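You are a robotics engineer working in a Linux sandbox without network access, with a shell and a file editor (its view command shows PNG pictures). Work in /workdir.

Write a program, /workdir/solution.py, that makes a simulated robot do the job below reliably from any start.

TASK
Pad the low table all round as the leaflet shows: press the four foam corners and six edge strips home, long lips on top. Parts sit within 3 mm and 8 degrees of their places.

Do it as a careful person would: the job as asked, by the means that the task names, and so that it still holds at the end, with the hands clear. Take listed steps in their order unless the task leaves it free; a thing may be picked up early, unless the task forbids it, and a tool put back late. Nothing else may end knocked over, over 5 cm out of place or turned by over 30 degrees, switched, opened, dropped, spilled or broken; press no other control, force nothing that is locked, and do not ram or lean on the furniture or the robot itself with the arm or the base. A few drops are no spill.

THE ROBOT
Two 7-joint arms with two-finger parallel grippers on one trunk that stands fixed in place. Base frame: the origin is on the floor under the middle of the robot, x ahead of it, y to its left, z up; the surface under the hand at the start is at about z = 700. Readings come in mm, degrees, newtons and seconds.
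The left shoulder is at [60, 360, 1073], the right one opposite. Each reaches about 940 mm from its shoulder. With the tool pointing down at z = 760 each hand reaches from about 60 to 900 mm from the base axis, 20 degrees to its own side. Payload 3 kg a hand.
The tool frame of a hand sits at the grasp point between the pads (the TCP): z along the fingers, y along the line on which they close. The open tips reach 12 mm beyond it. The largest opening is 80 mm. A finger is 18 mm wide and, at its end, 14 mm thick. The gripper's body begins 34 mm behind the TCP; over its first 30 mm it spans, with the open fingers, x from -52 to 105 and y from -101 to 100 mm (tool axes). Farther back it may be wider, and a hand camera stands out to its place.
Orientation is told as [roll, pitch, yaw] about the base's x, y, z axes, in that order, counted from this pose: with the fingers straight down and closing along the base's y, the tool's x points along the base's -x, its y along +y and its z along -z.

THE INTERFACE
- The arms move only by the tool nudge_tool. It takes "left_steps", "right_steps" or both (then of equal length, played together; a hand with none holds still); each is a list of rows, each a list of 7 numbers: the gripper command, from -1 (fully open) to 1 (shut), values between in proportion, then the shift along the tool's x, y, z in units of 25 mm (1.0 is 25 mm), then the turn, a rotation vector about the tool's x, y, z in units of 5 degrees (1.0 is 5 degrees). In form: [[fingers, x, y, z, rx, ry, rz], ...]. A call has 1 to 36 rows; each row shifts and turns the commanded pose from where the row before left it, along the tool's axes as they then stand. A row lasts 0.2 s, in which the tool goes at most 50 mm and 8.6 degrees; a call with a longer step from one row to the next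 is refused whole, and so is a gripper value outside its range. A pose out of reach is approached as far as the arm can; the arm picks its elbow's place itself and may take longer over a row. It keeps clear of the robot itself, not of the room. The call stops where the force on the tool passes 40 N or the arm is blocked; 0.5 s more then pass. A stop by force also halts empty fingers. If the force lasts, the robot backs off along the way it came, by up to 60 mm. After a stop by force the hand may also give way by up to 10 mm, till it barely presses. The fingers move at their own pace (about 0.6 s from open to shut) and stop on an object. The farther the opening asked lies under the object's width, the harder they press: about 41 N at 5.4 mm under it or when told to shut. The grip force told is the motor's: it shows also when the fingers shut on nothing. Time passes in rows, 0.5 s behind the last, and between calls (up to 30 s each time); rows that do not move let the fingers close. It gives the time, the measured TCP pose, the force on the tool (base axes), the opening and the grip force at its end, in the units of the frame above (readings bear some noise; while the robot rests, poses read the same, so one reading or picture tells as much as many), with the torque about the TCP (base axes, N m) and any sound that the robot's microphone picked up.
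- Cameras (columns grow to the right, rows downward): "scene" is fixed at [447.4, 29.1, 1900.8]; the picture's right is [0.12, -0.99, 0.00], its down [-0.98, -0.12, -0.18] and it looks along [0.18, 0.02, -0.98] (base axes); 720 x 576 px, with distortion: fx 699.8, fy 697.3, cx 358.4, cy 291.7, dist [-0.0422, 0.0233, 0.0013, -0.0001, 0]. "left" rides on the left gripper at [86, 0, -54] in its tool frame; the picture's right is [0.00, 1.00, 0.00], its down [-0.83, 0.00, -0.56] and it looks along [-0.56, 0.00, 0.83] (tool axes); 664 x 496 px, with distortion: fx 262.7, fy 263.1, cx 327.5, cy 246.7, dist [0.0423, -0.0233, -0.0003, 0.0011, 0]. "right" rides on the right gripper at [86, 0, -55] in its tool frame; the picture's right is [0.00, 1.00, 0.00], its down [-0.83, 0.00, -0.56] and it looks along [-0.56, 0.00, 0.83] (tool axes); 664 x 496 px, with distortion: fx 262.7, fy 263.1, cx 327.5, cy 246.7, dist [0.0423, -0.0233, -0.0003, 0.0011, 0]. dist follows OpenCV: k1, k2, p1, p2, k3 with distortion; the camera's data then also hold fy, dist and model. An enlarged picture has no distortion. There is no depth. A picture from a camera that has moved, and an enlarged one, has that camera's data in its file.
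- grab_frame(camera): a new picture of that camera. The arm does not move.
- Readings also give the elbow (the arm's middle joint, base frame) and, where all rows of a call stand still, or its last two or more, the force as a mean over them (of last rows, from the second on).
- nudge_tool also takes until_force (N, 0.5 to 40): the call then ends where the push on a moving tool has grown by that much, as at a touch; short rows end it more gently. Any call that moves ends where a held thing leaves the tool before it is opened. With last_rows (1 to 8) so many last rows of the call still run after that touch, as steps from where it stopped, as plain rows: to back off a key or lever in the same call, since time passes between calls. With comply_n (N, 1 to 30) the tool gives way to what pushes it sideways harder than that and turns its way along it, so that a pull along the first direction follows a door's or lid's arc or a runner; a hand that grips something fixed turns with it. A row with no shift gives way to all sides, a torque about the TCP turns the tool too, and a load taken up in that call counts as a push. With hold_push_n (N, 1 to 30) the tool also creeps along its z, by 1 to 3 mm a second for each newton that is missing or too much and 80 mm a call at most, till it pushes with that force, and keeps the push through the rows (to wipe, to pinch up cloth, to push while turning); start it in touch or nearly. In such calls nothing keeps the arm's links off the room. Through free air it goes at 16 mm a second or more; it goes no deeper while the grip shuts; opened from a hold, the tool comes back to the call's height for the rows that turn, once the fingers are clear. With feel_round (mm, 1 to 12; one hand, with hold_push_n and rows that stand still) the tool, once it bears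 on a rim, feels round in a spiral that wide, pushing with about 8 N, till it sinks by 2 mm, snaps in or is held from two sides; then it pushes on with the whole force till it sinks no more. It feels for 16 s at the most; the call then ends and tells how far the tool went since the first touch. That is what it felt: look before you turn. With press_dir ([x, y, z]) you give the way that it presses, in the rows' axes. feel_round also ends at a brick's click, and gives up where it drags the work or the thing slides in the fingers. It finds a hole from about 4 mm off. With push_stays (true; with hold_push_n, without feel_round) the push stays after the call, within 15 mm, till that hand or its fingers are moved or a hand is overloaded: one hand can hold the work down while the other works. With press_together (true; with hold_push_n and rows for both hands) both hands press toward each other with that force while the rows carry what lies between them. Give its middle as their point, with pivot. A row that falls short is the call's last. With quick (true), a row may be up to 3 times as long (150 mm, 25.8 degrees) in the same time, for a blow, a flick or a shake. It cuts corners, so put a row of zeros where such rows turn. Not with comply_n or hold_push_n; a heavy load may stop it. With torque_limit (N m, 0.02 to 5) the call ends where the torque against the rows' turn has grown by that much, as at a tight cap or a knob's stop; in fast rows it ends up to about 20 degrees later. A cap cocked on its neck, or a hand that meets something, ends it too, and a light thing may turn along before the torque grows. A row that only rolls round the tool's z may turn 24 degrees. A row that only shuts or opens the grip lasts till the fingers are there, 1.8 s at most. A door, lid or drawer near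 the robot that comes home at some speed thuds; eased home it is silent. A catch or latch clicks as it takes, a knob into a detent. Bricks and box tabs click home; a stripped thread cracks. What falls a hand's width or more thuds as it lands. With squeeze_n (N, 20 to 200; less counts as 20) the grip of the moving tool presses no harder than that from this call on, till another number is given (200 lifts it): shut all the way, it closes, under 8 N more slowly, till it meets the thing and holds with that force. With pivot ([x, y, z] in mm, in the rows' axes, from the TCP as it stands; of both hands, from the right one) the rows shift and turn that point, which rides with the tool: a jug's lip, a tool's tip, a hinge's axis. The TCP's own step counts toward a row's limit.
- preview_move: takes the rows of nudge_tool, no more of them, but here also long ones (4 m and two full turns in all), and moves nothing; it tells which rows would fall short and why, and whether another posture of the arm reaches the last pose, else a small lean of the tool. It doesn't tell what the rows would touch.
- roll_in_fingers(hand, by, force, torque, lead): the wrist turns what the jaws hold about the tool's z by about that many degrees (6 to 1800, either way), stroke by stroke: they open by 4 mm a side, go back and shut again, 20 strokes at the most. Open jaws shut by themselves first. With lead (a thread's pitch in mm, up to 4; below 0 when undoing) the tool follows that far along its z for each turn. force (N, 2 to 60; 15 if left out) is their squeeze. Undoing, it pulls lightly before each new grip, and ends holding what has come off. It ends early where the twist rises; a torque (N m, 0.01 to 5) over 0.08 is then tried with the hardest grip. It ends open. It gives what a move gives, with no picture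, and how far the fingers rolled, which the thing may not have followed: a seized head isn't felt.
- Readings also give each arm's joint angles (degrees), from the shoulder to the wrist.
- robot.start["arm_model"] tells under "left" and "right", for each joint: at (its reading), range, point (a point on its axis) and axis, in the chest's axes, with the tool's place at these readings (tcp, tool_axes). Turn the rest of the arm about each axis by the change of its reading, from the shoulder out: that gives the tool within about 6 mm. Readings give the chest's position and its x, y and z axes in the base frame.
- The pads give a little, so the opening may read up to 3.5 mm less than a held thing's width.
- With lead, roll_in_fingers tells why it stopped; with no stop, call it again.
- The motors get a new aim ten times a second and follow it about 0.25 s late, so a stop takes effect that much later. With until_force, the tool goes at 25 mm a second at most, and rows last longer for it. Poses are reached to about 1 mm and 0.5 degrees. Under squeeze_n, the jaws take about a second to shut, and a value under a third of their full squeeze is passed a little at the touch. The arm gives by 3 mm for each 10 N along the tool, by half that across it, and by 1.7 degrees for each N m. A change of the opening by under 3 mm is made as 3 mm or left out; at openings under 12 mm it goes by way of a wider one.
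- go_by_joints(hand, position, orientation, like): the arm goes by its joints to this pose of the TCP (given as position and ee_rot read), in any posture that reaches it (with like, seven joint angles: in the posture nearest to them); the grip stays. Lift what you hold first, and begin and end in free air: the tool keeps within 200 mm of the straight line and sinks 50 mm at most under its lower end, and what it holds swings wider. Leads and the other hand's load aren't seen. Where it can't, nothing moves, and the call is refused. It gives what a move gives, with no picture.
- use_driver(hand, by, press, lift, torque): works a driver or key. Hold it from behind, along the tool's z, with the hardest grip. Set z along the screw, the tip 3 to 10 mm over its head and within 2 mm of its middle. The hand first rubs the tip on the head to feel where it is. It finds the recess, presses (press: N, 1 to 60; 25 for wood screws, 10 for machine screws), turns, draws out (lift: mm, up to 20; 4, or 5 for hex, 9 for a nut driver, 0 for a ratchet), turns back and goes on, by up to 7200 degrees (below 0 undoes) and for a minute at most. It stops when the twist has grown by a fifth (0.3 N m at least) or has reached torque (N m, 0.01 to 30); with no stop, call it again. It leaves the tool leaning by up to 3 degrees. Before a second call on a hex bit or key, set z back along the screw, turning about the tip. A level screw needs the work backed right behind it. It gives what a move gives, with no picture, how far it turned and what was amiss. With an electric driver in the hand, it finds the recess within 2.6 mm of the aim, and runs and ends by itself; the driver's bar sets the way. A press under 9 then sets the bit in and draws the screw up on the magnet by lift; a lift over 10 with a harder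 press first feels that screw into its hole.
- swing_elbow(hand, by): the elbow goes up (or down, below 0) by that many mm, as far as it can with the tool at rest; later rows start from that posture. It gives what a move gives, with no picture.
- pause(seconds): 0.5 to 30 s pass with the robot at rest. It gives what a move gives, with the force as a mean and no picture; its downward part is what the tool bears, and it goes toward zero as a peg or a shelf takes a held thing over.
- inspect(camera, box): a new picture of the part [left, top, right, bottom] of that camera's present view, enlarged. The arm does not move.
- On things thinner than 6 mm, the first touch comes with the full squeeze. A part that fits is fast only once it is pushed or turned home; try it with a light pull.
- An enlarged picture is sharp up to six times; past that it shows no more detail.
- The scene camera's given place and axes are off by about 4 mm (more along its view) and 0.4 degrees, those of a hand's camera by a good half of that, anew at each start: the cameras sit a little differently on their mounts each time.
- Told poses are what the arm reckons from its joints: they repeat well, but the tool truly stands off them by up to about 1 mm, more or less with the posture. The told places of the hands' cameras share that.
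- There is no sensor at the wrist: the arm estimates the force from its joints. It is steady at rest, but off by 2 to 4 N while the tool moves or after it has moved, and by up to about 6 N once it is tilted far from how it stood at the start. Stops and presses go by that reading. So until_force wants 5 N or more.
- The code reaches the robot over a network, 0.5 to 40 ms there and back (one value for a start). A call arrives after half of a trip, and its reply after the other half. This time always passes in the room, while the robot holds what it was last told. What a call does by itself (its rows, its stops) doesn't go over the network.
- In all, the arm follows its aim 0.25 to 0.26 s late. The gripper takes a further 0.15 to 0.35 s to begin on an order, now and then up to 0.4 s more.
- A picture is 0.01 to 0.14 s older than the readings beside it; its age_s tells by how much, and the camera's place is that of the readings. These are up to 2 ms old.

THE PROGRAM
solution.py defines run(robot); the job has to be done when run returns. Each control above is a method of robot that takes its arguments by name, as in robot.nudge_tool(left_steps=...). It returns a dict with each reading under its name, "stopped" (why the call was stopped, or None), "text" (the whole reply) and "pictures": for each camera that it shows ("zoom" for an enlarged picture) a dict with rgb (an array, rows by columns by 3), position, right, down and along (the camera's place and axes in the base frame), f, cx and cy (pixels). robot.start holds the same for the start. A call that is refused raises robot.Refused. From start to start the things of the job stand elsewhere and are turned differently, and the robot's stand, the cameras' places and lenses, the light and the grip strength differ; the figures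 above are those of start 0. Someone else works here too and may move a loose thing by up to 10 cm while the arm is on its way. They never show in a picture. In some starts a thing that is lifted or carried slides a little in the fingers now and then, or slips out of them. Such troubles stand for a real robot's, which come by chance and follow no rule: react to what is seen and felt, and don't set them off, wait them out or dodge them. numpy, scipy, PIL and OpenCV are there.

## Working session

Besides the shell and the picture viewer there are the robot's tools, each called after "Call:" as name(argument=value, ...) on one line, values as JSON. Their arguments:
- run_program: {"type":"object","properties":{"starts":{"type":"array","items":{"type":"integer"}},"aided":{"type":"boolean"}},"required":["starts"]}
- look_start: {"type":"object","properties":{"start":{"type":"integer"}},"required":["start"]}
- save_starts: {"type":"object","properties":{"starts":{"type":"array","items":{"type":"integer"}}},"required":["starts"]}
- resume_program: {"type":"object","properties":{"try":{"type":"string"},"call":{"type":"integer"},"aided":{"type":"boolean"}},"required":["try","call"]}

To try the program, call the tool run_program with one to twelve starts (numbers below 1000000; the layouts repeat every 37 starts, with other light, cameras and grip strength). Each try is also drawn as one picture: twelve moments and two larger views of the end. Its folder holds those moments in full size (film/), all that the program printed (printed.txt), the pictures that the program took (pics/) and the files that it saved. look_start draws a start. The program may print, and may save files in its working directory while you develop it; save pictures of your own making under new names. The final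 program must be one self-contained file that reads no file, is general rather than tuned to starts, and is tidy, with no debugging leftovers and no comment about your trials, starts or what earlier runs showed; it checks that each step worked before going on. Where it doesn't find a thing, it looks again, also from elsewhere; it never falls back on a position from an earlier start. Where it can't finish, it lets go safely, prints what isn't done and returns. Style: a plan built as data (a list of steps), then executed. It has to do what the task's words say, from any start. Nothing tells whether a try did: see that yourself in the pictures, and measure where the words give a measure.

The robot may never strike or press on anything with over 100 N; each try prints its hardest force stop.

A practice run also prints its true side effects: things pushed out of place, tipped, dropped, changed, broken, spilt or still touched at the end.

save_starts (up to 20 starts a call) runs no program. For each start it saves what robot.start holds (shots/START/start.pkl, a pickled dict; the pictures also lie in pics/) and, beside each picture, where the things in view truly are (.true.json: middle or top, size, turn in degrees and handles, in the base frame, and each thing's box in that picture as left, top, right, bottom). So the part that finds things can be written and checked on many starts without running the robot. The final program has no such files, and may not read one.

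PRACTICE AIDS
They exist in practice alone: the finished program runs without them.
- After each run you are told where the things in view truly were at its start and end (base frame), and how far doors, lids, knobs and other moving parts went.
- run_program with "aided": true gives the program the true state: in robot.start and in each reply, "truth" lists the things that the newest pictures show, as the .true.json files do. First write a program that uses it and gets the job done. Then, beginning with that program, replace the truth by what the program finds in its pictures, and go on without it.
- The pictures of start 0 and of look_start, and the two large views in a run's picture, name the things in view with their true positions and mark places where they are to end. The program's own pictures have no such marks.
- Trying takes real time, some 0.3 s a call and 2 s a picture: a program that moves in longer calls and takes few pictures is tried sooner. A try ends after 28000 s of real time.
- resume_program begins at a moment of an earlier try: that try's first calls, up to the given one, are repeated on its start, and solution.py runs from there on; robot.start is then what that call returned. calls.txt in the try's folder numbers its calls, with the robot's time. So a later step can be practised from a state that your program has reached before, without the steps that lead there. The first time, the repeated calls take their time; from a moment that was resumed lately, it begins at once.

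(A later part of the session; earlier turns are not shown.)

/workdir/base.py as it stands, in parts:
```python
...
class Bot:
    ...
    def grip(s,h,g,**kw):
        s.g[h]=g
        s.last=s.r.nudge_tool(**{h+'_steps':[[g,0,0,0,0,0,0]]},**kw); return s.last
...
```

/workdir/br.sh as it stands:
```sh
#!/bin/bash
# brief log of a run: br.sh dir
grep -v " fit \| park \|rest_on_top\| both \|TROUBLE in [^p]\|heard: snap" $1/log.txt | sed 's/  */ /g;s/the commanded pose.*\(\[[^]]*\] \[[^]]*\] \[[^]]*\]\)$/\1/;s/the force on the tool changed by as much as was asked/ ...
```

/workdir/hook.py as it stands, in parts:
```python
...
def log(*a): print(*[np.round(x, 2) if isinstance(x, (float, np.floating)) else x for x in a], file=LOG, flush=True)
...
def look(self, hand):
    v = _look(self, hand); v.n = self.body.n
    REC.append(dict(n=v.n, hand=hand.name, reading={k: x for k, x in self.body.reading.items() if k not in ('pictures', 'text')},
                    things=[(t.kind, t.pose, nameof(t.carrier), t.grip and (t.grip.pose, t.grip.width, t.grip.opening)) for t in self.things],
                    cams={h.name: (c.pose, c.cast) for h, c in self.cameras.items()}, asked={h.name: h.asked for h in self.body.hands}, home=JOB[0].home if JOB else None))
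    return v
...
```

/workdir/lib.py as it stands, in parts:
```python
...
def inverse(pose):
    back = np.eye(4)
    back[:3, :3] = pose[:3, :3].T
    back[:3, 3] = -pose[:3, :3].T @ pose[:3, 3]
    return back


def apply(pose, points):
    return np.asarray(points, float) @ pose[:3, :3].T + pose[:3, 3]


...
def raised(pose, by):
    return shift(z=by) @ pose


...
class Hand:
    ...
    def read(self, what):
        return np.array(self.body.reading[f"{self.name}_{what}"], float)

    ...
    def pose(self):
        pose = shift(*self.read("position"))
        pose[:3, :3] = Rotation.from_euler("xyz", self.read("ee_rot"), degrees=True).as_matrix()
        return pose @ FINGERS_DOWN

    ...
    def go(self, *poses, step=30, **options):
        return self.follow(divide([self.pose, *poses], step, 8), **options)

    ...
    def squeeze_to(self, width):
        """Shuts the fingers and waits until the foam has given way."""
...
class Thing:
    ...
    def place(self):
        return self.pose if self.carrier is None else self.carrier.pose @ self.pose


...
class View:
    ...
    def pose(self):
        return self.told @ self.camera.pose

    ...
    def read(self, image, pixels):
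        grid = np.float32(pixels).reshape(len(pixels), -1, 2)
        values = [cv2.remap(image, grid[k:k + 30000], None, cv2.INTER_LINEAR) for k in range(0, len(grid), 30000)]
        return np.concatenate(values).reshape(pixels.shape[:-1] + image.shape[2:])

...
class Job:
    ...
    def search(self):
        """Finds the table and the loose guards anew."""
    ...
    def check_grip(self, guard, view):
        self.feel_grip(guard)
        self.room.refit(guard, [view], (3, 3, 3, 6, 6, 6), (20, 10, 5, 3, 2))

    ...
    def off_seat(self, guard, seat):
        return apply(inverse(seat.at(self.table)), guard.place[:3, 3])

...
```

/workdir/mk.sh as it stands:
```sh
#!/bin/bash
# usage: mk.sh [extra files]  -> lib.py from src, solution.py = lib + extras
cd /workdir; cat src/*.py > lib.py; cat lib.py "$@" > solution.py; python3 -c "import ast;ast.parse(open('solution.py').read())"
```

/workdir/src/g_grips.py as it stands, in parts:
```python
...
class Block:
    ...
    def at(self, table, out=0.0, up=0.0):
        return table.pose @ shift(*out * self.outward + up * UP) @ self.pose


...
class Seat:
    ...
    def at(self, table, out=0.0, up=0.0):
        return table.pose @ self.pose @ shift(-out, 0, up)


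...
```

```bash
cd /workdir; for s in 12 8; do echo == $s; grep -m1 -B16 -A6 "left the tool" runs/041_start$s/log.txt | cut -c1-200; done
```

```text
== 12
  #17 fit table None ok 0.77 393 moved [ 1.8  1.5 -1.1 -0.1  0.1  0. ] err [ 1.8  0.7 -0.2] dyaw 0.3 tilt 5.0/5 
  #20 both [-1.1 11.6 -1.1] [-3.6 -9.5 -2.4] err [ 1.8  0.7 -0.2] dyaw 0.3 tilt 5.0/5
  #21 both [ 0.2 10.3 -4.9] [-1.5 -9.9 -6.8] err [  0.5  -3.1 -53.1] dyaw 0.3 tilt 5.0/5
  #22 both [-1.4 13.9 -4.3] [  0.8 -11.7  -6.5] err [ -0.4  -2.2 -53.1] dyaw -0.7 tilt 5.2/5
  #23 both [-1.9  7.7 -1.3] [ 1.1 -4.9  1.5] err [2.8 9.4 6.1] dyaw 0.3 tilt 5.2/3
  #31 fit table None ok 0.69 407 moved [-1.9 -2.5 -7.4 -4.3 -0.5  0.3] err [1.6 0.9 0. ] dyaw 0.6 tilt 3.2/3 
#31 t=83 pad one corner of the first long side
  #31 choose right [ 568.2 -157.3  732.8] grip 3 
  #34 examine True err [-2.5 -0.8  0.4] dyaw 0.4 tilt 0.4/90 0.95 0.0 0.05 0.63
  #36 fit corner None ok 0.94 207 moved [-0.2  0.1 -0.1 -0.5  0.3 -0.4] err [-2.7 -0.7  0.3] dyaw 0.0 tilt 0.8/90 
  #46 close_on short [-0.  -0.1 -0.2] [0.9 0.3 0.2]
  #52 fit corner right FAIL 0.49 52 moved [0. 0. 0. 0. 0. 0.] err [-2.3 -1.4  0.1] dyaw 0.6 tilt 3.1/89 open 43.5 14.0N gap 3.2
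  #52 fit table None ok 0.88 141 moved [-1.7 -0.6  1.1 -0.3 -0.2 -0.1] err [0.2 0.  1.1] dyaw 0.5 tilt 3.5/3 
  #52 take_places block 2 err [0.2 0.  1.1] dyaw 0.5 tilt 3.5/3
  #60 fit corner right FAIL 0.44 48 moved [0. 0. 0. 0. 0. 0.] err [-2.  -1.3 -0. ] dyaw 0.6 tilt 3.6/88 open 43.5 14.0N gap 3.2
  #60 fit table None ok 0.87 113 moved [-0.1 -0.8  0.1 -0.1 -0.  -0.3] err [ 0.2 -0.8  1.1] dyaw 0.2 tilt 3.5/3 
    #61 stopped in row 5 (right hand): the held thing left the tool; the commanded pose is now the measured one [] [-2.5, 1.2, 3.2] [0.4, 1.6, -0.2]
  TROUBLE in push_on stopped in row 5 (right hand): the held thing left the tool; the commanded pose is now the measured one
  #70 fit corner table FAIL 0.15 15 moved [0. 0. 0. 0. 0. 0.] err [ 26.4  55.6 134.1] dyaw 23.2 tilt 3.5/94 
  TROUBLE in pad the corner has come off the edge
#70 t=134 recover
#72 t=137 search
  #76 fit table None ok 0.97 317 moved [ 0.2  0.1 -0.   0.3  0.2  0.3] err [ 0.2 -0.3  1.1] dyaw 0.5 tilt 3.3/3 
== 8
  #14 fit table None ok 0.84 316 moved [ 0.1  0.9 -0.8 -0.3  0.1 -0.2] err [0.2 1.1 0.9] dyaw -0.2 tilt 0.2/0 
  #17 both [-3.2 10.3  1.5] [ -1.7 -11.2  -3.1] err [0.2 1.1 0.9] dyaw -0.2 tilt 0.2/0
  #18 both [-1.8 13.  -6.3] [  1.7 -12.4  -7.9] err [ -0.9   1.  -52.1] dyaw -0.2 tilt 0.2/0
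  #19 both [-1.4 13.8 -4.2] [  1.3 -14.7  -7.8] err [ -0.9   1.1 -52.3] dyaw -0.1 tilt 0.4/1
  #20 both [-4.5 14.1  4.8] [ -1.4 -10.3  -0.9] err [ 0.  -1.5  7.7] dyaw -0.1 tilt 0.4/5
  #28 fit table None ok 0.88 399 moved [-2.5 -5.3 -7.5  5.8 -0.3 -0. ] err [-0.1 -0.   0.5] dyaw -0.1 tilt 6.2/6 
#28 t=85 pad one corner of the first long side
  #28 choose right [ 617.5 -307.6  735.8] grip 10 
  #31 examine True err [-0.4 -0.3  0.8] dyaw -0.1 tilt 1.2/90 0.99 0.0 0.0 0.67
  #33 fit corner None ok 0.98 171 moved [ 0.3 -0.2 -0.3 -0.1 -0.  -0. ] err [-0.1 -0.5  0.5] dyaw -0.1 tilt 1.1/90 
  #44 close_on short [-0.   0.  -0.1] [-0.2 -1.6 -0.5]
  #50 fit corner right ok 0.89 70 moved [ 1.7 -1.4 -3.4  3.6 -3.9  2.2] err [ 1.2 -2.2 -0.8] dyaw 1.3 tilt 8.2/100 open 43.6 12.8N gap 2.6
  #50 fit table None ok 0.95 267 moved [-0.3  0.  -0.2  0.   0.1  0. ] err [-0.4  0.   0.3] dyaw -0.1 tilt 6.3/6 
  #50 take_places block 4 err [-0.4  0.   0.3] dyaw -0.1 tilt 6.3/6
  #58 fit corner right ok 0.94 73 moved [ 0.  -0.  -0.4  0.4 -2.5  0. ] err [ 0.4 -2.2 -1.8] dyaw 1.9 tilt 7.8/96 open 43.6 13.2N gap 1.5
  #58 fit table None ok 0.85 62 moved [ 1.1 -0.6  0.  -0.  -0.   0.2] err [ 0.7 -0.6  0.3] dyaw 0.1 tilt 6.3/6 
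    #59 stopped in row 5 (right hand): the held thing left the tool; the commanded pose is now the measured one ['heard: thud, thud'] [-0.1, -0.2, 0.2] [-1.6, -1.9, -1.0]
  TROUBLE in push_on stopped in row 5 (right hand): the held thing left the tool; the commanded pose is now the measured one
  #68 fit corner table FAIL 0.00 0 moved [0. 0. 0. 0. 0. 0.] err [ 61.9  18.3 118.8] dyaw -50.9 tilt 6.3/90 
  TROUBLE in pad the corner has come off the edge
#68 t=135 recover
#70 t=138 search
  #74 fit table None ok 0.99 301 moved [-2.4  0.3  2.4  1.  -0.  -0. ] err [-1.7  1.   2.7] dyaw 0.1 tilt 7.3/6 
```

```bash
cd /workdir; for s in 12 27 8; do echo == $s; W=150 ./br.sh runs/041_start$s | grep -v "push_home\|push_on\|close_on\|take_places\|by joints" | tail -42 | awk '!seen[substr($0,index($0," ")+8)]++' | head -22; done
```

```text
== 12
 #457 examine True err [-1.2 -1.3 -0.4] dyaw -0.2 tilt 0.3/90 0.95 0.01 0.04 0.69
#522 t=727 pad the other corner second long side
 #523 choose NONE
#523 t=731 move_table 
 TROUBLE in pad no corner can be brought there
#523 t=731 recover
#523 t=731 search
#547 t=760 withdraw
== 27
 #340 choose right [ 781.7 -206.3 733.8] grip 13 
 #344 examine True err [ 0.9 -1.4 1.9] dyaw 0.1 tilt 0.2/90 1.0 0.81 0.78 0.86 0.78 0.81 0.75 0.74 0.84 0.78
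 #422 off_seat [-3.1 -0.2 -0.6] err [-0.7 -0.6 1.2] dyaw 0.3 tilt 3.6/3
#425 t=588 press the other strip first long side right
#452 t=617 pad one corner second long side
 #452 choose left [619.4 405.9 730.7] grip 4 
 #455 examine True err [-2.4 -2.7 -0. ] dyaw -0.5 tilt 0.7/90 0.89 0.0 0.04 0.65
#509 t=681 pad the other corner second long side
 #509 choose NONE
 TROUBLE in pad no corner can be brought there
#509 t=681 recover
#509 t=681 search
#605 t=854 withdraw
== 8
 #374 examine True err [-0.5 -0.5 1.2] dyaw -0.1 tilt 0.2/90 0.98 0.79 0.79 0.88 0.78 0.8 0.72 0.74 0.81 0.79
#443 t=618 pad one corner second long side
 #443 choose NONE
#443 t=618 move_table 
#443 t=618 carry_table 
 #461 choose right [594.5 204.3 730.9] grip 27 
 #465 examine True err [-1.9 -0.2 -0.5] dyaw 0.7 tilt 1.0/90 0.95 0.0 0.06 0.52
 #534 stopped in row 1 (left hand): the held thing left the tool; [] [-2.5, 1.4, 0.0] [0.3, -1.0, -0.9]
#539 t=786 pad the other corner second long side
 TROUBLE in pad no corner can be brought there
#540 t=790 recover
#540 t=790 search
#636 t=966 withdraw
```

```bash
cd /workdir; cat > t55.py <<'E'
import re,glob,sys
for d in sorted(sum([glob.glob(f'runs/{a}_start*') for a in sys.argv[1:]],[])):
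    T={int(l.split()[0]):float(l.split()[1]) for l in open(d+'/calls.txt') if l[0].isdigit()}
    L=open(d+'/log.txt').read().splitlines(); pick=0; grasp=None; out=[]; stage=''; kind=''
    for i,l in enumerate(L):
        m=re.search(r'#(\d+) close_on',l) or (re.search(r'#(\d+) fit \w+ None ok',l) if 'examine' in L[i-1] and '041' not in d else None)
        if m: grasp=int(m.group(1)); pick+=1; stage='carry'; nfit=0
        m=re.search(r'fit (corner|strip) ',l)
        if m: kind=m.group(1)[0]
        if 'take_places' in l and grasp: stage='lineup0'; nfit=0
        if stage.startswith('lineup') and 'fit table' in l: nfit+=1; stage=f'lineup{nfit}'
        if 'rest_on_top' in l: stage='push'
        if 'set_down' in l: stage='setdown'
        if 'push_home' in l: stage='after'
        m=re.search(r'#(\d+) stopped in row (\d+) .*left the tool',l)
        if m:
            lost=any('TROUBLE' in x for x in L[i+1:i+3])
            if lost: out.append(f'p{pick}{kind} {stage} r{m.group(2)} +{T[int(m.group(1))]-T[grasp]:.0f}s')
            else: out.append(f'(p{pick}{kind} {stage})')
    print(d[5:],pick,' | '.join(out))
E
python3 t55.py 041 039 036 035 034| cut -c1-260
```

```text
034_start10 2 (p2c push) | p2c lineup2 r2 +137s
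035_start10 11 p6c after r9 +72s
035_start12 7 p1c lineup1 r4 +31s
035_start15 12 (p7c after)
035_start16 8 p6s carry r17 +20s
035_start17 12 (p8c after)
035_start18 13 (p2c push)
035_start2 13 
035_start23 14 
035_start29 15 (p6c after) | (p7c after) | (p8c after)
035_start32 12 p9s carry r3 +13s
035_start36 3 (p2c push)
035_start4 7 p7c after r6 +79s
036_start16 0 
039_start12 1 p1c lineup1 r4 +31s
039_start19 10 
039_start20 10 
039_start21 10 
039_start24 20 (p6c after) | p7s lineup2 r3 +34s
039_start25 10 (p2c push) | (p2c after)
039_start26 16 (p4c push) | p14s setdown r1 +44s
039_start27 10 p6c carry r11 +20s | p7c carry r3 +12s
039_start29 11 
039_start31 13 
039_start36 10 
039_start4 10 
041_start10 15 p4s carry r3 +2s | p11s setdown r8 +11s
041_start12 9 p1c lineup1 r5 +20s
041_start16 13 (p7c after) | p9s carry r9 +23s
041_start17 10 
041_start2 23 (p8c after) | p14s carry r1 +1s | (p18s carry) | (p19s lineup0) | p21s carry r3 +2s | p22s carry r3 +3s | p23s carry r3 +2s
041_start24 36 (p22s carry) | (p26s carry) | p26s carry r4 +16s | (p28s carry) | p30s carry r1 +1s | (p36s carry)
041_start25 16 p11c carry r11 +10s | (p12c after)
041_start27 7 p1c carry r13 +9s | (p2c push) | (p2c push) | (p2c push)
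041_start30 15 p6c carry r13 +10s | (p9c after) | (p10c after)
041_start31 15 
041_start32 10 
041_start8 9 p1c lineup1 r5 +21s | (p2c after) | p3c carry r9 +10s | (p9c after)
```

```bash
cd /workdir; cat > x11.py <<'E'


def test(job):
    g = job.held; h = g.carrier; seat = job.seats[0]
    def st(tag):
        t = min([t for t in job.body.reading['truth'] if 'foam' in t['name']], key=lambda t: np.linalg.norm(t['centre'] - g.place[:3, 3]))
        log(tag, job.body.reading['time'], job.off_seat(g, seat), h.opening, h.read('gripper_force'), h.force, t['centre'], t['yaw'], t['tilt'])
    p = h.pose
    for k in range(6):
        h.go(raised(p, 25), step=5); st('up'); h.go(p, step=5); st('back')
    for k in range(12):
        h.go(raised(h.pose, -2)); st('down')
E
python3 res.py 041_start12 60 x11.py
```

```text
(no output)
```

Call:
resume_program(try="041_start12", call=60, aided=true)

```text
start 12: the program ran to its end; ended at 155 s after 27 calls; force stops 0; side effects: none; picture: runs/042_start12/film.png
truly, at the start (base frame, mm): low table middle [605.0, 126.0, 787.0], turned -9.0 degrees; foam corner piece middle [568.0, 405.0, 732.0], turned 41.0 degrees; foam corner piece middle [567.0, -156.0, 732.0], turned 44.0 degrees; foam corner piece middle [567.0, -254.0, 732.0], turned 47.0 degrees; foam corner piece middle [566.0, 499.0, 732.0], turned 50.0 degrees; foam edge strip middle [661.0, 465.0, 732.0], turned -88.0 degrees; foam edge strip middle [661.0, -205.0, 732.0], turned -93.0 degrees; foam edge strip middle [733.0, 465.0, 732.0], turned -91.0 degrees; foam edge strip middle [733.0, -205.0, 732.0], turned -88.0 degrees; foam edge strip middle [805.0, 465.0, 732.0], turned -93.0 degrees; foam edge strip middle [805.0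, -205.0, 732.0], turned -91.0 degrees
truly, at the end (base frame, mm): low table middle [567.0, 118.0, 780.0], turned 3.0 degrees; foam corner piece middle [568.0, 405.0, 732.0], turned 41.0 degrees; foam corner piece middle [840.0, -42.0, 732.0], turned 39.0 degrees; foam corner piece middle [567.0, -254.0, 732.0], turned 47.0 degrees; foam corner piece middle [566.0, 499.0, 732.0], turned 50.0 degrees; foam edge strip middle [661.0, 465.0, 732.0], turned -88.0 degrees; foam edge strip middle [661.0, -205.0, 732.0], turned -93.0 degrees; foam edge strip middle [733.0, 465.0, 732.0], turned -91.0 degrees; foam edge strip middle [733.0, -205.0, 732.0], turned -88.0 degrees; foam edge strip middle [805.0, 465.0, 732.0], turned -93.0 degrees; foam edge strip middle [805.0, -205.0, 732.0], turned -91.0 degrees; dark work board middle [785.0, 130.0, 707.0], turned -90.0 degrees; guard leaflet middle [979.0, 130.0, 848.0], turned -90.0 degrees
truly, parts that move: spray bottle trigger turns from 0 (shut) to 20 (open) degrees: -0 at the start, -0 to -0 on the way, -0 at the end
```

```bash
cd /workdir; cut -c1-170 runs/042_start12/log.txt
```

```text
  #61 off_seat [-36.4  -1.5  50.6] err [0.2 0.  1.1] dyaw 0.5 tilt 3.5/3
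up 125.5 [-36.4  -1.5  50.6] 43.5 14.1 [ 0.1 -0.1  0. ] [772.0, -3.0, 911.0] 48.0 88
  #62 off_seat [-34.2  -0.2  24.7] err [0.2 0.  1.1] dyaw 0.5 tilt 3.5/3
back 127.2 [-34.2  -0.2  24.7] 43.5 13.5 [0.6 0.5 0.1] [771.0, -3.0, 886.0] 48.0 88
  #63 off_seat [-35.8  -0.5  50.7] err [0.2 0.  1.1] dyaw 0.5 tilt 3.5/3
up 128.9 [-35.8  -0.5  50.7] 43.5 14.0 [ 0.3  1.3 -0.5] [770.0, -4.0, 912.0] 48.0 88
  #64 off_seat [-33.9  -0.5  25.4] err [0.2 0.  1.1] dyaw 0.5 tilt 3.5/3
back 130.7 [-33.9  -0.5  25.4] 43.5 13.3 [ 0.8  0.  -1.3] [770.0, -2.0, 886.0] 48.0 88
  #65 off_seat [-35.1  -0.8  50.7] err [0.2 0.  1.1] dyaw 0.5 tilt 3.5/3
up 132.2 [-35.1  -0.8  50.7] 43.5 14.0 [ 1.3  1.  -0.6] [770.0, -3.0, 911.0] 48.0 88
  #66 off_seat [-34.6  -0.1  24. ] err [0.2 0.  1.1] dyaw 0.5 tilt 3.5/3
back 133.9 [-34.6  -0.1  24. ] 43.5 14.1 [ 0.4  0.9 -0.2] [771.0, -3.0, 885.0] 48.0 88
  #67 off_seat [-35.5  -1.1  50.5] err [0.2 0.  1.1] dyaw 0.5 tilt 3.5/3
up 135.7 [-35.5  -1.1  50.5] 43.5 14.0 [0.5 0.8 0. ] [771.0, -3.0, 911.0] 48.0 88
  #68 off_seat [-34.4  -0.2  25.8] err [0.2 0.  1.1] dyaw 0.5 tilt 3.5/3
back 137.4 [-34.4  -0.2  25.8] 43.5 13.2 [0.2 0.7 0.1] [771.0, -3.0, 887.0] 48.0 88
  #69 off_seat [-35.5  -1.2  50.1] err [0.2 0.  1.1] dyaw 0.5 tilt 3.5/3
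up 138.9 [-35.5  -1.2  50.1] 43.5 14.0 [ 0.3 -0.3  0.2] [771.0, -3.0, 911.0] 48.0 88
  #70 off_seat [-34.3   0.1  25.3] err [0.2 0.  1.1] dyaw 0.5 tilt 3.5/3
back 140.4 [-34.3   0.1  25.3] 43.5 13.9 [ 0.5  1.2 -0.6] [771.0, -3.0, 886.0] 47.0 89
  #71 off_seat [-34.8  -1.3  50. ] err [0.2 0.  1.1] dyaw 0.5 tilt 3.5/3
up 142.2 [-34.8  -1.3  50. ] 43.5 14.0 [ 1.1  1.  -2. ] [770.0, -3.0, 911.0] 47.0 88
  #72 off_seat [-35.    0.4  25.2] err [0.2 0.  1.1] dyaw 0.5 tilt 3.5/3
back 143.7 [-35.    0.4  25.2] 43.5 13.6 [-0.8  1.1 -0.2] [771.0, -4.0, 886.0] 48.0 89
  #73 off_seat [-34.8   0.6  23. ] err [0.2 0.  1.1] dyaw 0.5 tilt 3.5/3
down 144.4 [-34.8   0.6  23. ] 43.5 13.2 [-1.2  1.3 -0.8] [771.0, -4.0, 884.0] 48.0 89
  #74 off_seat [-34.8   0.6  22. ] err [0.2 0.  1.1] dyaw 0.5 tilt 3.5/3
down 145.1 [-34.8   0.6  22. ] 43.5 13.8 [-1.1  1.2 -0.5] [771.0, -4.0, 883.0] 48.0 89
  #75 off_seat [-34.7   0.7  20. ] err [0.2 0.  1.1] dyaw 0.5 tilt 3.5/3
down 145.9 [-34.7   0.7  20. ] 43.5 13.7 [-1.3  0.5 -0.6] [771.0, -4.0, 881.0] 48.0 89
  #76 off_seat [-34.3  -0.1  17.8] err [0.2 0.  1.1] dyaw 0.5 tilt 3.5/3
down 146.6 [-34.3  -0.1  17.8] 43.5 13.8 [-0.5  0.9  0. ] [771.0, -3.0, 879.0] 48.0 89
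  #77 off_seat [-34.3   0.6  15.1] err [0.2 0.  1.1] dyaw 0.5 tilt 3.5/3
down 147.3 [-34.3   0.6  15.1] 43.5 13.8 [0.1 0.9 0.4] [771.0, -3.0, 876.0] 48.0 89
  #78 off_seat [-34.1   0.5  14. ] err [0.2 0.  1.1] dyaw 0.5 tilt 3.5/3
down 148.0 [-34.1   0.5  14. ] 43.5 13.5 [0.2 1.1 0.1] [771.0, -3.0, 875.0] 48.0 89
  #79 off_seat [-34.    0.8  12. ] err [0.2 0.  1.1] dyaw 0.5 tilt 3.5/3
down 148.8 [-34.    0.8  12. ] 43.5 13.4 [0.  1.7 0.1] [771.0, -3.0, 872.0] 48.0 89
  #80 off_seat [-34.    0.7   9.9] err [0.2 0.  1.1] dyaw 0.5 tilt 3.5/3
down 149.5 [-34.    0.7   9.9] 52.2 43.9 [0.4 1.4 0.1] [773.0, -3.0, 869.0] 47.0 89
    #81 stopped in row 1 (right hand): the held thing left the tool; the commanded pose is now the measured one [] [-2.2, 1.2, 2.9] [0.7, 0.9, 0.2]
  #84 off_seat [-34.    0.7   7.5] err [0.2 0.  1.1] dyaw 0.5 tilt 3.5/3
down 153.2 [-34.    0.7   7.5] 41.5 0.1 [0.7 0.9 0.2] [840.0, -42.0, 732.0] 39.0 90
  #85 off_seat [-33.7   1.    5.3] err [0.2 0.  1.1] dyaw 0.5 tilt 3.5/3
down 153.9 [-33.7   1.    5.3] 41.5 0.0 [0.4 0.6 0.3] [840.0, -42.0, 732.0] 39.0 90
  #86 off_seat [-33.7   0.9   3.1] err [0.2 0.  1.1] dyaw 0.5 tilt 3.5/3
down 154.6 [-33.7   0.9   3.1] 41.5 0.1 [0.4 1.1 0.4] [840.0, -42.0, 732.0] 39.0 90
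  #87 off_seat [-33.7   1.2   1.1] err [0.2 0.  1.1] dyaw 0.5 tilt 3.5/3
down 155.4 [-33.7   1.2   1.1] 41.5 0.1 [0.1 1.5 0.3] [840.0, -42.0, 732.0] 39.0 90
```

```bash
cd /workdir; grep -h "fit corner \(left\|right\)" runs/041_start{17,32,16}/log.txt | sed 's/.*open //' | awk '$1>55' | awk '{print $1,$2}' | sort | tr '\n' '|' | cut -c1-600; echo; grep -h "fit strip \(left\|right\)" runs/041_start{17,32,16}/log.txt | sed 's/.*open //' | awk '{print $1,$2}' | sort | awk 'NR%3==0' | tr '\n' '|' | cut -c1-800; cat > x11.py <<'E'


def test(job):
    g = job.held; h = g.carrier; seat = job.seats[0]
    def st(tag):
        t = min([t for t in job.body.reading['truth'] if 'foam' in t['name']], key=lambda t: np.linalg.norm(t['centre'] - g.place[:3, 3]))
        log(tag, job.body.reading['time'], apply(inverse(seat.at(job.table)), g.place[:3, 3]), h.asked, h.opening, h.read('gripper_force'), h.force, t['centre'] - h.pose[:3, 3], t['yaw'], t['tilt'])
    st('start'); log(g.grip.width)
    for under in (20, 14, 9):
        h.squeeze_to(g.grip.width - under); st('eased')
    job.check_grip(g, job.room.look(h))
    for k in range(10):
        h.go(raised(h.pose, -2.3)); st('down')
    job.check_grip(g, job.room.look(h))
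    h.squeeze_to(g.grip.width - 27); st('firm')
    job.check_grip(g, job.room.look(h))
E
python3 res.py 041_start12 60 x11.py
```

```text
64.8 20.5N|64.8 20.7N|64.8 21.0N|64.9 23.2N|65.5 17.6N|65.5 17.7N|65.5 17.8N|65.8 21.4N|65.8 21.6N|66.0 20.3N|66.0 20.6N|66.0 20.9N|66.0 21.7N|66.0 21.8N|66.0 22.2N|66.1 17.4N|66.1 17.7N|66.1 17.8N|66.5 17.5N|66.5 17.5N|66.5 17.8N|66.7 21.4N|66.7 21.7N|66.7 22.0N|66.8 19.4N|66.8 19.4N|66.8 19.9N|67.1 22.1N|67.1 22.2N|67.1 22.3N|67.2 22.3N|67.2 22.5N|67.2 22.7N|67.6 20.8N|67.6 20.8N|67.6 21.1N|

21.6 17.7N|22.0 18.6N|22.0 19.8N|22.2 16.2N|22.4 16.9N|22.4 18.3N|22.4 18.8N|22.7 17.0N|22.8 17.7N|22.8 18.3N|22.9 15.3N|22.9 16.0N|22.9 16.2N|23.0 14.3N|23.0 14.7N|23.0 15.6N|23.1 14.9N|23.2 15.4N|28.5 30.1N|33.8 17.7N|34.0 20.4N|34.0 20.9N|34.4 22.2N|34.8 17.3N|34.8 22.4N|35.2 23.0N|35.6 20.3N|35.6 21.7N|35.6 23.0N|35.8 17.7N|35.8 18.6N|
```

Call:
resume_program(try="041_start12", call=60, aided=true)

```text
start 12: the program crashed; ended at 134 s after 10 calls; force stops 0; side effects: none; picture: runs/043_start12/film.png
truly, at the start (base frame, mm): low table middle [605.0, 126.0, 787.0], turned -9.0 degrees; foam corner piece middle [568.0, 405.0, 732.0], turned 41.0 degrees; foam corner piece middle [567.0, -156.0, 732.0], turned 44.0 degrees; foam corner piece middle [567.0, -254.0, 732.0], turned 47.0 degrees; foam corner piece middle [566.0, 499.0, 732.0], turned 50.0 degrees; foam edge strip middle [661.0, 465.0, 732.0], turned -88.0 degrees; foam edge strip middle [661.0, -205.0, 732.0], turned -93.0 degrees; foam edge strip middle [733.0, 465.0, 732.0], turned -91.0 degrees; foam edge strip middle [733.0, -205.0, 732.0], turned -88.0 degrees; foam edge strip middle [805.0, 465.0, 732.0], turned -93.0 degrees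; foam edge strip middle [805.0, -205.0, 732.0], turned -91.0 degrees
truly, at the end (base frame, mm): low table middle [567.0, 118.0, 780.0], turned 3.0 degrees; foam corner piece middle [568.0, 405.0, 732.0], turned 41.0 degrees; foam corner piece middle [790.0, 93.0, 732.0], turned -54.0 degrees; foam corner piece middle [566.0, 499.0, 732.0], turned 50.0 degrees; foam edge strip middle [661.0, 465.0, 732.0], turned -88.0 degrees; foam edge strip middle [661.0, -205.0, 732.0], turned -93.0 degrees; foam edge strip middle [733.0, 465.0, 732.0], turned -91.0 degrees; foam edge strip middle [733.0, -205.0, 732.0], turned -88.0 degrees; foam edge strip middle [805.0, 465.0, 732.0], turned -93.0 degrees; foam edge strip middle [805.0, -205.0, 732.0], turned -91.0 degrees; dark work board middle [785.0, 130.0, 707.0], turned -90.0 degrees; guard leaflet middle [979.0, 130.0, 848.0], turned -90.0 degrees
Traceback (most recent call last):
  File "solution.py", line 2122, in run
    try: test(restored(robot))
         ~~~~^^^^^^^^^^^^^^^^^
  File "solution.py", line 2135, in test
    job.check_grip(g, job.room.look(h))
    ~~~~~~~~~~~~~~^^^^^^^^^^^^^^^^^^^^^
  File "solution.py", line 1692, in check_grip
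    self.feel_grip(guard)
    ~~~~~~~~~~~~~~^^^^^^^
  File "solution.py", line 1689, in feel_grip
    raise Trouble(f"the {guard.kind} is not in the fingers")
<run_path>.Trouble: the corner is not in the fingers
```

```bash
cd /workdir; cut -c1-190 runs/043_start12/log.txt; python3 res.py 041_start8 58 x11.py
```

```text
start 123.0 [-34.3  -0.1  25.4] 41.31 43.5 13.9 [0.2 1.6 0.1] [ -7.5  -4.7 -17.5] 48.0 88
68.31
eased 126.2 [-34.3  -0.1  25.4] 48.31 48.5 0.0 [ 0.2  1.6 -0.1] [  11.6   91.3 -171.4] -54.0 90
eased 128.3 [-34.3  -0.1  25.4] 54.31 54.5 0.0 [0.2 1.6 0. ] [  11.6   91.3 -171.4] -54.0 90
eased 130.4 [-34.3  -0.1  25.4] 59.31 59.5 0.1 [0.2 1.6 0. ] [  11.6   91.3 -171.4] -54.0 90
Traceback (most recent call last):
  File "solution.py", line 2122, in run
    try: test(restored(robot))
         ~~~~^^^^^^^^^^^^^^^^^
  File "solution.py", line 2135, in test
    job.check_grip(g, job.room.look(h))
    ~~~~~~~~~~~~~~^^^^^^^^^^^^^^^^^^^^^
  File "solution.py", line 1692, in check_grip
    self.feel_grip(guard)
    ~~~~~~~~~~~~~~^^^^^^^
  File "solution.py", line 1689, in feel_grip
    raise Trouble(f"the {guard.kind} is not in the fingers")
<run_path>.Trouble: the corner is not in the fingers
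```

Call:
resume_program(try="041_start8", call=58, aided=true)

```text
start 8: the program crashed; ended at 134 s after 10 calls; force stops 0; side effects: none; picture: runs/044_start8/film.png
truly, at the start (base frame, mm): low table middle [607.0, -32.0, 787.0], turned 94.0 degrees; foam corner piece middle [618.0, 255.0, 732.0], turned 41.0 degrees; foam corner piece middle [617.0, -306.0, 732.0], turned 44.0 degrees; foam corner piece middle [617.0, -404.0, 732.0], turned 47.0 degrees; foam corner piece middle [616.0, 349.0, 732.0], turned 50.0 degrees; foam edge strip middle [711.0, 315.0, 732.0], turned -88.0 degrees; foam edge strip middle [711.0, -355.0, 732.0], turned -93.0 degrees; foam edge strip middle [783.0, 315.0, 732.0], turned -91.0 degrees; foam edge strip middle [783.0, -355.0, 732.0], turned -88.0 degrees; foam edge strip middle [855.0, 315.0, 732.0], turned -93.0 degrees; foam edge strip middle [855.0, -355.0, 732.0], turned -91.0 degrees; sponge middle [572.0, -535.0, 716.0]
truly, at the end (base frame, mm): low table middle [514.0, -30.0, 781.0], turned 94.0 degrees; foam corner piece middle [618.0, 255.0, 732.0], turned 41.0 degrees; foam corner piece middle [393.0, -278.0, 727.0], turned -69.0 degrees; foam corner piece middle [617.0, -404.0, 732.0], turned 47.0 degrees; foam corner piece middle [616.0, 349.0, 732.0], turned 50.0 degrees; foam edge strip middle [711.0, 315.0, 732.0], turned -88.0 degrees; foam edge strip middle [711.0, -355.0, 732.0], turned -93.0 degrees; foam edge strip middle [783.0, 315.0, 732.0], turned -91.0 degrees; foam edge strip middle [783.0, -355.0, 732.0], turned -88.0 degrees; foam edge strip middle [855.0, 315.0, 732.0], turned -93.0 degrees; foam edge strip middle [855.0, -355.0, 732.0], turned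 -91.0 degrees; dark work board middle [835.0, -20.0, 707.0], turned -90.0 degrees; sponge middle [572.0, -535.0, 716.0]
truly, parts that move: spray bottle trigger turns from 0 (shut) to 20 (open) degrees: -0 at the start, -0 to -0 on the way, -0 at the end
Traceback (most recent call last):
  File "solution.py", line 2122, in run
    try: test(restored(robot))
         ~~~~^^^^^^^^^^^^^^^^^
  File "solution.py", line 2135, in test
    job.check_grip(g, job.room.look(h))
    ~~~~~~~~~~~~~~^^^^^^^^^^^^^^^^^^^^^
  File "solution.py", line 1692, in check_grip
    self.feel_grip(guard)
    ~~~~~~~~~~~~~~^^^^^^^
  File "solution.py", line 1689, in feel_grip
    raise Trouble(f"the {guard.kind} is not in the fingers")
<run_path>.Trouble: the corner is not in the fingers
```

```bash
cd /workdir; cut -c1-190 runs/044_start8/log.txt
```

```text
start 124.0 [-33.6   0.2  24.9] 41.31 43.6 13.5 [ 0.4 -1.8 -1.8] [  8.8  -5.2 -17.8] -43.0 96
68.31
    #59  ['heard: thud'] [-0.1, 1.1, 0.9] [0.4, -1.6, -1.8]
eased 126.8 [-33.6   0.4  25. ] 48.31 48.5 0.0 [ 0.4 -1.6 -1.8] [  18.9  -42.3 -151.9] -69.0 135
eased 128.8 [-33.6   0.4  25. ] 54.31 54.5 0.1 [ 0.3 -1.5 -1.7] [  18.9  -42.3 -151.9] -69.0 135
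eased 131.0 [-33.6   0.4  25. ] 59.31 59.4 0.1 [ 0.4 -1.5 -1.8] [  18.9  -42.3 -151.9] -69.0 135
Traceback (most recent call last):
  File "solution.py", line 2122, in run
    try: test(restored(robot))
         ~~~~^^^^^^^^^^^^^^^^^
  File "solution.py", line 2135, in test
    job.check_grip(g, job.room.look(h))
    ~~~~~~~~~~~~~~^^^^^^^^^^^^^^^^^^^^^
  File "solution.py", line 1692, in check_grip
    self.feel_grip(guard)
    ~~~~~~~~~~~~~~^^^^^^^
  File "solution.py", line 1689, in feel_grip
    raise Trouble(f"the {guard.kind} is not in the fingers")
<run_path>.Trouble: the corner is not in the fingers
```

```bash
cd /workdir; for r in $(ls runs | cut -c1-3 | uniq | tail -32); do f=$(ls -d runs/${r}_* | head -1); echo $r $(ls -d runs/${r}_* | wc -l) $(grep -h "^SQUEEZE\|^SQUASH" $f/solution.py | cut -c1-90) "|" $(grep -h "squeeze_to(g\|squeeze_to(t\|grip_to(\|\.squeeze(" $f/solution.py | head -2 | tr -s ' ' | cut -c1-70); done; ls
```

```text
013 2 |
014 1 |
015 1 |
016 1 |
017 3 |
018 6 |
019 2 |
020 2 |
021 1 |
022 1 |
023 2 |
024 1 |
025 12 SQUEEZE = {"strip": 9.5, "corner": 13.0} # how far the fingers squash the foam |
026 2 |
027 2 SQUEEZE = {"strip": 7.5, "corner": 12.0} # how far the fingers squash the foam |
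028 1 SQUEEZE = {"strip": 7.5, "corner": 12.0} # how far the fingers squash the foam |
029 4 SQUEEZE = {"strip": 11.0, "corner": 20.0} # how far the fingers squash the foam | hand.squeeze_to(grip.width - SQUEEZE[guard.kind])
030 12 SQUEEZE = {"strip": 11.0, "corner": 20.0} # how far the fingers squash the foam | hand.squeeze_to(grip.width - SQUEEZE[guard.kind])
031 1 SQUEEZE = {"strip": 11.0, "corner": 20.0} # how far the fingers squash the foam | hand.squeeze_to(grip.width - SQUEEZE[guard.kind]) hand.go(raised(goal,20),goal,step=6); hand.settle(goal); hand.squeeze
032 1 SQUEEZE = {"strip": 19.0, "corner": 27.0} # how far the fingers squash the foam | hand.squeeze_to(grip.width - SQUEEZE[guard.kind]) taker.squeeze_to(taker.asked)
033 1 SQUEEZE = {"strip": 19.0, "corner": 27.0} # how far the fingers squash the foam | hand.squeeze_to(grip.width - SQUEEZE[guard.kind]) taker.squeeze_to(taker.asked)
034 1 SQUEEZE = {"strip": 19.0, "corner": 27.0} # how far the fingers squash the foam | hand.squeeze_to(grip.width - SQUEEZE[guard.kind]) taker.squeeze_to(taker.asked)
035 12 SQUEEZE = {"strip": 19.0, "corner": 27.0} # how far the fingers squash the foam | hand.squeeze_to(grip.width - SQUEEZE[guard.kind]) taker.squeeze_to(taker.asked)
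036 1 SQUEEZE = {"strip": 19.0, "corner": 27.0} # how far the fingers squash the foam | hand.squeeze_to(grip.width - SQUEEZE[guard.kind]) taker.squeeze_to(taker.asked)
037 1 SQUEEZE = {"strip": 19.0, "corner": 27.0} # how far the fingers squash the foam | hand.squeeze_to(grip.width - SQUEEZE[guard.kind]) taker.squeeze_to(taker.asked)
038 1 SQUEEZE = {"strip": 19.0, "corner": 27.0} # how far the fingers squash the foam | hand.squeeze_to(grip.width - SQUEEZE[guard.kind]) taker.squeeze_to(taker.asked)
039 12 SQUEEZE = {"strip": 19.0, "corner": 27.0} # how far the fingers squash the foam | hand.squeeze_to(grip.width - SQUEEZE[guard.kind]) taker.squeeze_to(taker.asked)
040 1 SQUEEZE = {"strip": 19.0, "corner": 27.0} # how far the fingers squash the foam | hand.squeeze_to(grip.width - SQUEEZE[guard.kind]) taker.squeeze_to(taker.asked)
041 12 SQUEEZE = {"strip": 19.0, "corner": 27.0} # how far the fingers squash the foam | hand.squeeze_to(grip.width - SQUEEZE[guard.kind]) taker.squeeze_to(taker.asked)
042 1 SQUEEZE = {"strip": 19.0, "corner": 27.0} # how far the fingers squash the foam | hand.squeeze_to(grip.width - SQUEEZE[guard.kind]) taker.squeeze_to(taker.asked)
043 1 SQUEEZE = {"strip": 19.0, "corner": 27.0} # how far the fingers squash the foam | hand.squeeze_to(grip.width - SQUEEZE[guard.kind]) taker.squeeze_to(taker.asked)
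044 1 SQUEEZE = {"strip": 19.0, "corner": 27.0} # how far the fingers squash the foam | hand.squeeze_to(grip.width - SQUEEZE[guard.kind]) taker.squeeze_to(taker.asked)
base.py
body.py
br.sh
dev.py
e1.py
e10.py
e11.py
e2.py
e3.py
e4.py
e5.py
e6.py
e7.py
e8.py
e9.py
ed.py
hook.py
inhand.sh
last.sh
lib.py
mk.sh
o1.txt
o2.txt
off.py
pics
res.py
restore.py
runs
shots
show.sh
solution.py
src
src_025
src_027
src_030
src_035
src_039
src_040
start0
t1.py
t10.py
t11.py
t12.py
t12a.txt
t12b.txt
t13.py
t14.py
t15.py
t16.py
t17.py
t18.py
t19.py
t2.py
t20.py
t21.py
t22.py
t23.py
t24.py
t25.py
t26.py
t27.py
t28.py
t29.py
t3.py
t30.py
t31.py
t32.py
t33.py
t34.py
t35.py
t36.py
t37.py
t38.py
t39.py
t4.py
t40.py
t41.py
t5.py
t50.py
t51.py
t52.py
t53.py
t54.py
t55.py
t6.py
t7.py
t8.py
t9.py
tools.py
x1.py
x10.py
x11.py
x2.py
x3.py
x4.py
x5.py
x6.py
x7.py
x8.py
x9.py
```

```bash
cd /workdir; python3 t55.py 030 029 025 2>&1 | cut -c1-220; cat > t56.py <<'E'
import re,glob,sys,numpy as np
# in-hand change across the unsquash
rows={'corner':[],'strip':[]}
for d in sorted(sum([glob.glob(f'runs/{a}_start*') for a in sys.argv[1:]],[])):
    prev=None
    for l in open(d+'/log.txt'):
        m=re.search(r'#(\d+) fit (\w+) (left|right) (\w+) .*moved \[(.*?)\] err \[(.*?)\] dyaw (\S+) tilt ([\d.]+)/(\d+) open ([\d.]+) ([\d.]+)N gap (\S+)',l)
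        if m:
            cur=(float(m.group(10)),int(m.group(9)),float(m.group(12)),float(m.group(6).split()[2]))
            if prev and cur[0]-prev[0]>5: rows[m.group(2)].append((cur[1]-prev[1],(cur[2]+cur[3])-(prev[2]+prev[3]),prev[2]+prev[3]))
            prev=cur
        if 'pad ' in l or 'choose' in l: prev=None
for k,r in rows.items():
    r=np.array(r); print(k,len(r),'dtilt pct',np.percentile(r[:,0],[0,5,25,50,75,95,100]),'dgap',np.percentile(r[:,1],[0,5,25,50,75,95,100]).round(1),'gap before',np.percentile(r[:,2],[0,5,50,95,100]).round(1))
E
python3 t56.py 039 041; python3 t56.py 030
```

```text
025_start1 0 
Traceback (most recent call last):
  File "/workdir/t55.py", line 18, in <module>
    if lost: out.append(f'p{pick}{kind} {stage} r{m.group(2)} +{T[int(m.group(1))]-T[grasp]:.0f}s')
                                                                                   ~^^^^^^^
KeyError: None
corner 90 dtilt pct [-5.   -1.    0.    1.5   2.75  5.   10.  ] dgap [-3.1 -1.9 -0.6  0.1  1.5  4.1  5.3] gap before [-4.1 -1.5  1.9  5.2  7.5]
strip 122 dtilt pct [-3.  0.  1.  3.  4.  7. 10.] dgap [-3.1 -2.1 -1.1  0.1  1.1  2.1  3.1] gap before [-0.9  0.7  2.8  5.3  7.1]Traceback (most recent call last):
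  File "/workdir/t56.py", line 14, in <module>
    r=np.array(r); print(k,len(r),'dtilt pct',np.percentile(r[:,0],[0,5,25,50,75,95,100]),'dgap',np.percentile(r[:,1],[0,5,25,50,75,95,100]).round(1),'gap before',np.percentile(r[:,2],[0,5,50,95,100]).round(1))
                                                            ~^^^^^
IndexError: too many indices for array: array is 1-dimensional, but 2 were indexed
```

```bash
cd /workdir; for r in 025 030 035; do for d in runs/${r}_*; do echo ${d:5} $(grep -c "pad " $d/log.txt) $(grep -v "^Not\|giving" $d/printed.txt | sed 's/.*: \(the\|no\|stopped\|there\)/\1/;s/stopped in row [0-9]* ([a-z]* hand)//;s/; the comm.*//;s/the //g' | sort | uniq -c | sort -rn | tr -s ' ' | tr '\n' ';' | cut -c1-170); done; done; cat x9.py | head -30
```

```text
025_start1 12 2 force on tool changed by as much as was asked; 1 strip is not where it was; 1 force on tool passed its limit at 40 N (readings are from after stop); 1 corner has not s
025_start10 13 4 corner has not snapped on; 2 held thing left tool;
025_start11 19 4 no corner can be brought there; 2 strip has not snapped on; 1 held thing left tool;
025_start13 16 3 no strip can be brought there; 1 strip is not in fingers; 1 corner is not where it was;
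025_start14 13 5 corner has not snapped on; 1 force on tool passed its limit at 42 N (readings are from after stop);
025_start3 22 3 held thing left tool; 3 force on tool changed by as much as was asked; 1 strip is not where it was;
025_start4 10 3 strip has not snapped on; 1 force on tool changed by as much as was asked;
025_start5 18 4 no corner can be brought there; 1 strip is not in fingers; 1 held thing left tool; 1 corner is not where it was;
025_start6 12 4 strip has not snapped on; 1 held thing left tool;
025_start7 11 4 left hand has no free way;
025_start8 15 4 left hand has no free way; 1 table is not where it was; 1 held thing left tool;
025_start9 14 2 strip is not where it was; 2 corner has not snapped on; 1 strip has not snapped on; 1 held thing left tool;
030_start10 15 4 no strip can be brought there; 1 strip is not where it was; 1 held thing left tool;
030_start12 18 4 no strip can be brought there; 1 strip is not where it was;
030_start16 19 4 no strip can be brought there; 1 strip is not where it was; 1 held thing left tool;
030_start2 10 4 no corner can be brought there; 1 corner is not where it was;
030_start22 10
030_start23 12 5 no strip can be brought there;
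030_start29 10 4 no corner can be brought there; 1 corner is not where it was;
030_start30 12 1 corner has not snapped on;
030_start32 22 3 no strip can be brought there; 1 strip is not where it was; 1 strip is not in fingers; 1 held thing left tool; 1 fingers do not get round strip;
030_start36 14 3 no strip can be brought there; 1 held thing left tool; 1 fingers do not get round strip; 1 corner is not where it was;
030_start4 12 4 no strip can be brought there; 1 strip is not where it was;
030_start8 12 1 corner has not snapped on;
035_start10 14 1 strip is not where it was; 1 corner does not go onto edge;
035_start12 19 5 no corner can be brought there; 1 held thing left tool; 1 corner is not where it was;
035_start15 12 1 strip is not in fingers;
035_start16 15 2 table has moved; 2 strip is not where it was; 1 table is not where it was; 1 held thing left tool;
035_start17 10
035_start18 14 2 force on tool changed by as much as was asked;
035_start2 16 3 strip does not go onto edge;
035_start23 18 4 strip does not go onto edge;
035_start29 24 3 corner does not go onto edge; 2 strip has not snapped on; 2 strip does not go onto edge; 1 hands are in each other's way;
035_start32 14 1 strip is not where it was; 1 held thing left tool;
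035_start36 12 5 strip has not snapped on;
035_start4 17 4 left hand has no free way; 1 strip is not where it was; 1 corner does not go onto edge;


def test(job):
    b = job.body; h = job.hands[1]
    def show(what):
        log(what, b.reading['time'], h.pose[:3, 3], h.force, h.read('ft_torque'), h.opening, h.read('gripper_force'), job.hands[0].force, b.reading['stopped'],
            [(t['centre'], t['yaw'], t['tilt']) for t in b.reading.get('truth', []) if t['centre'][0] < 450 and 'corner' in t['name']])
    show('start')
    h.give_way(np.array([0.4, 1.7, 0.6])); job.room.look(h); show('eased')
    h.open_to(80); show('open'); job.room.look(h); show('look')
```

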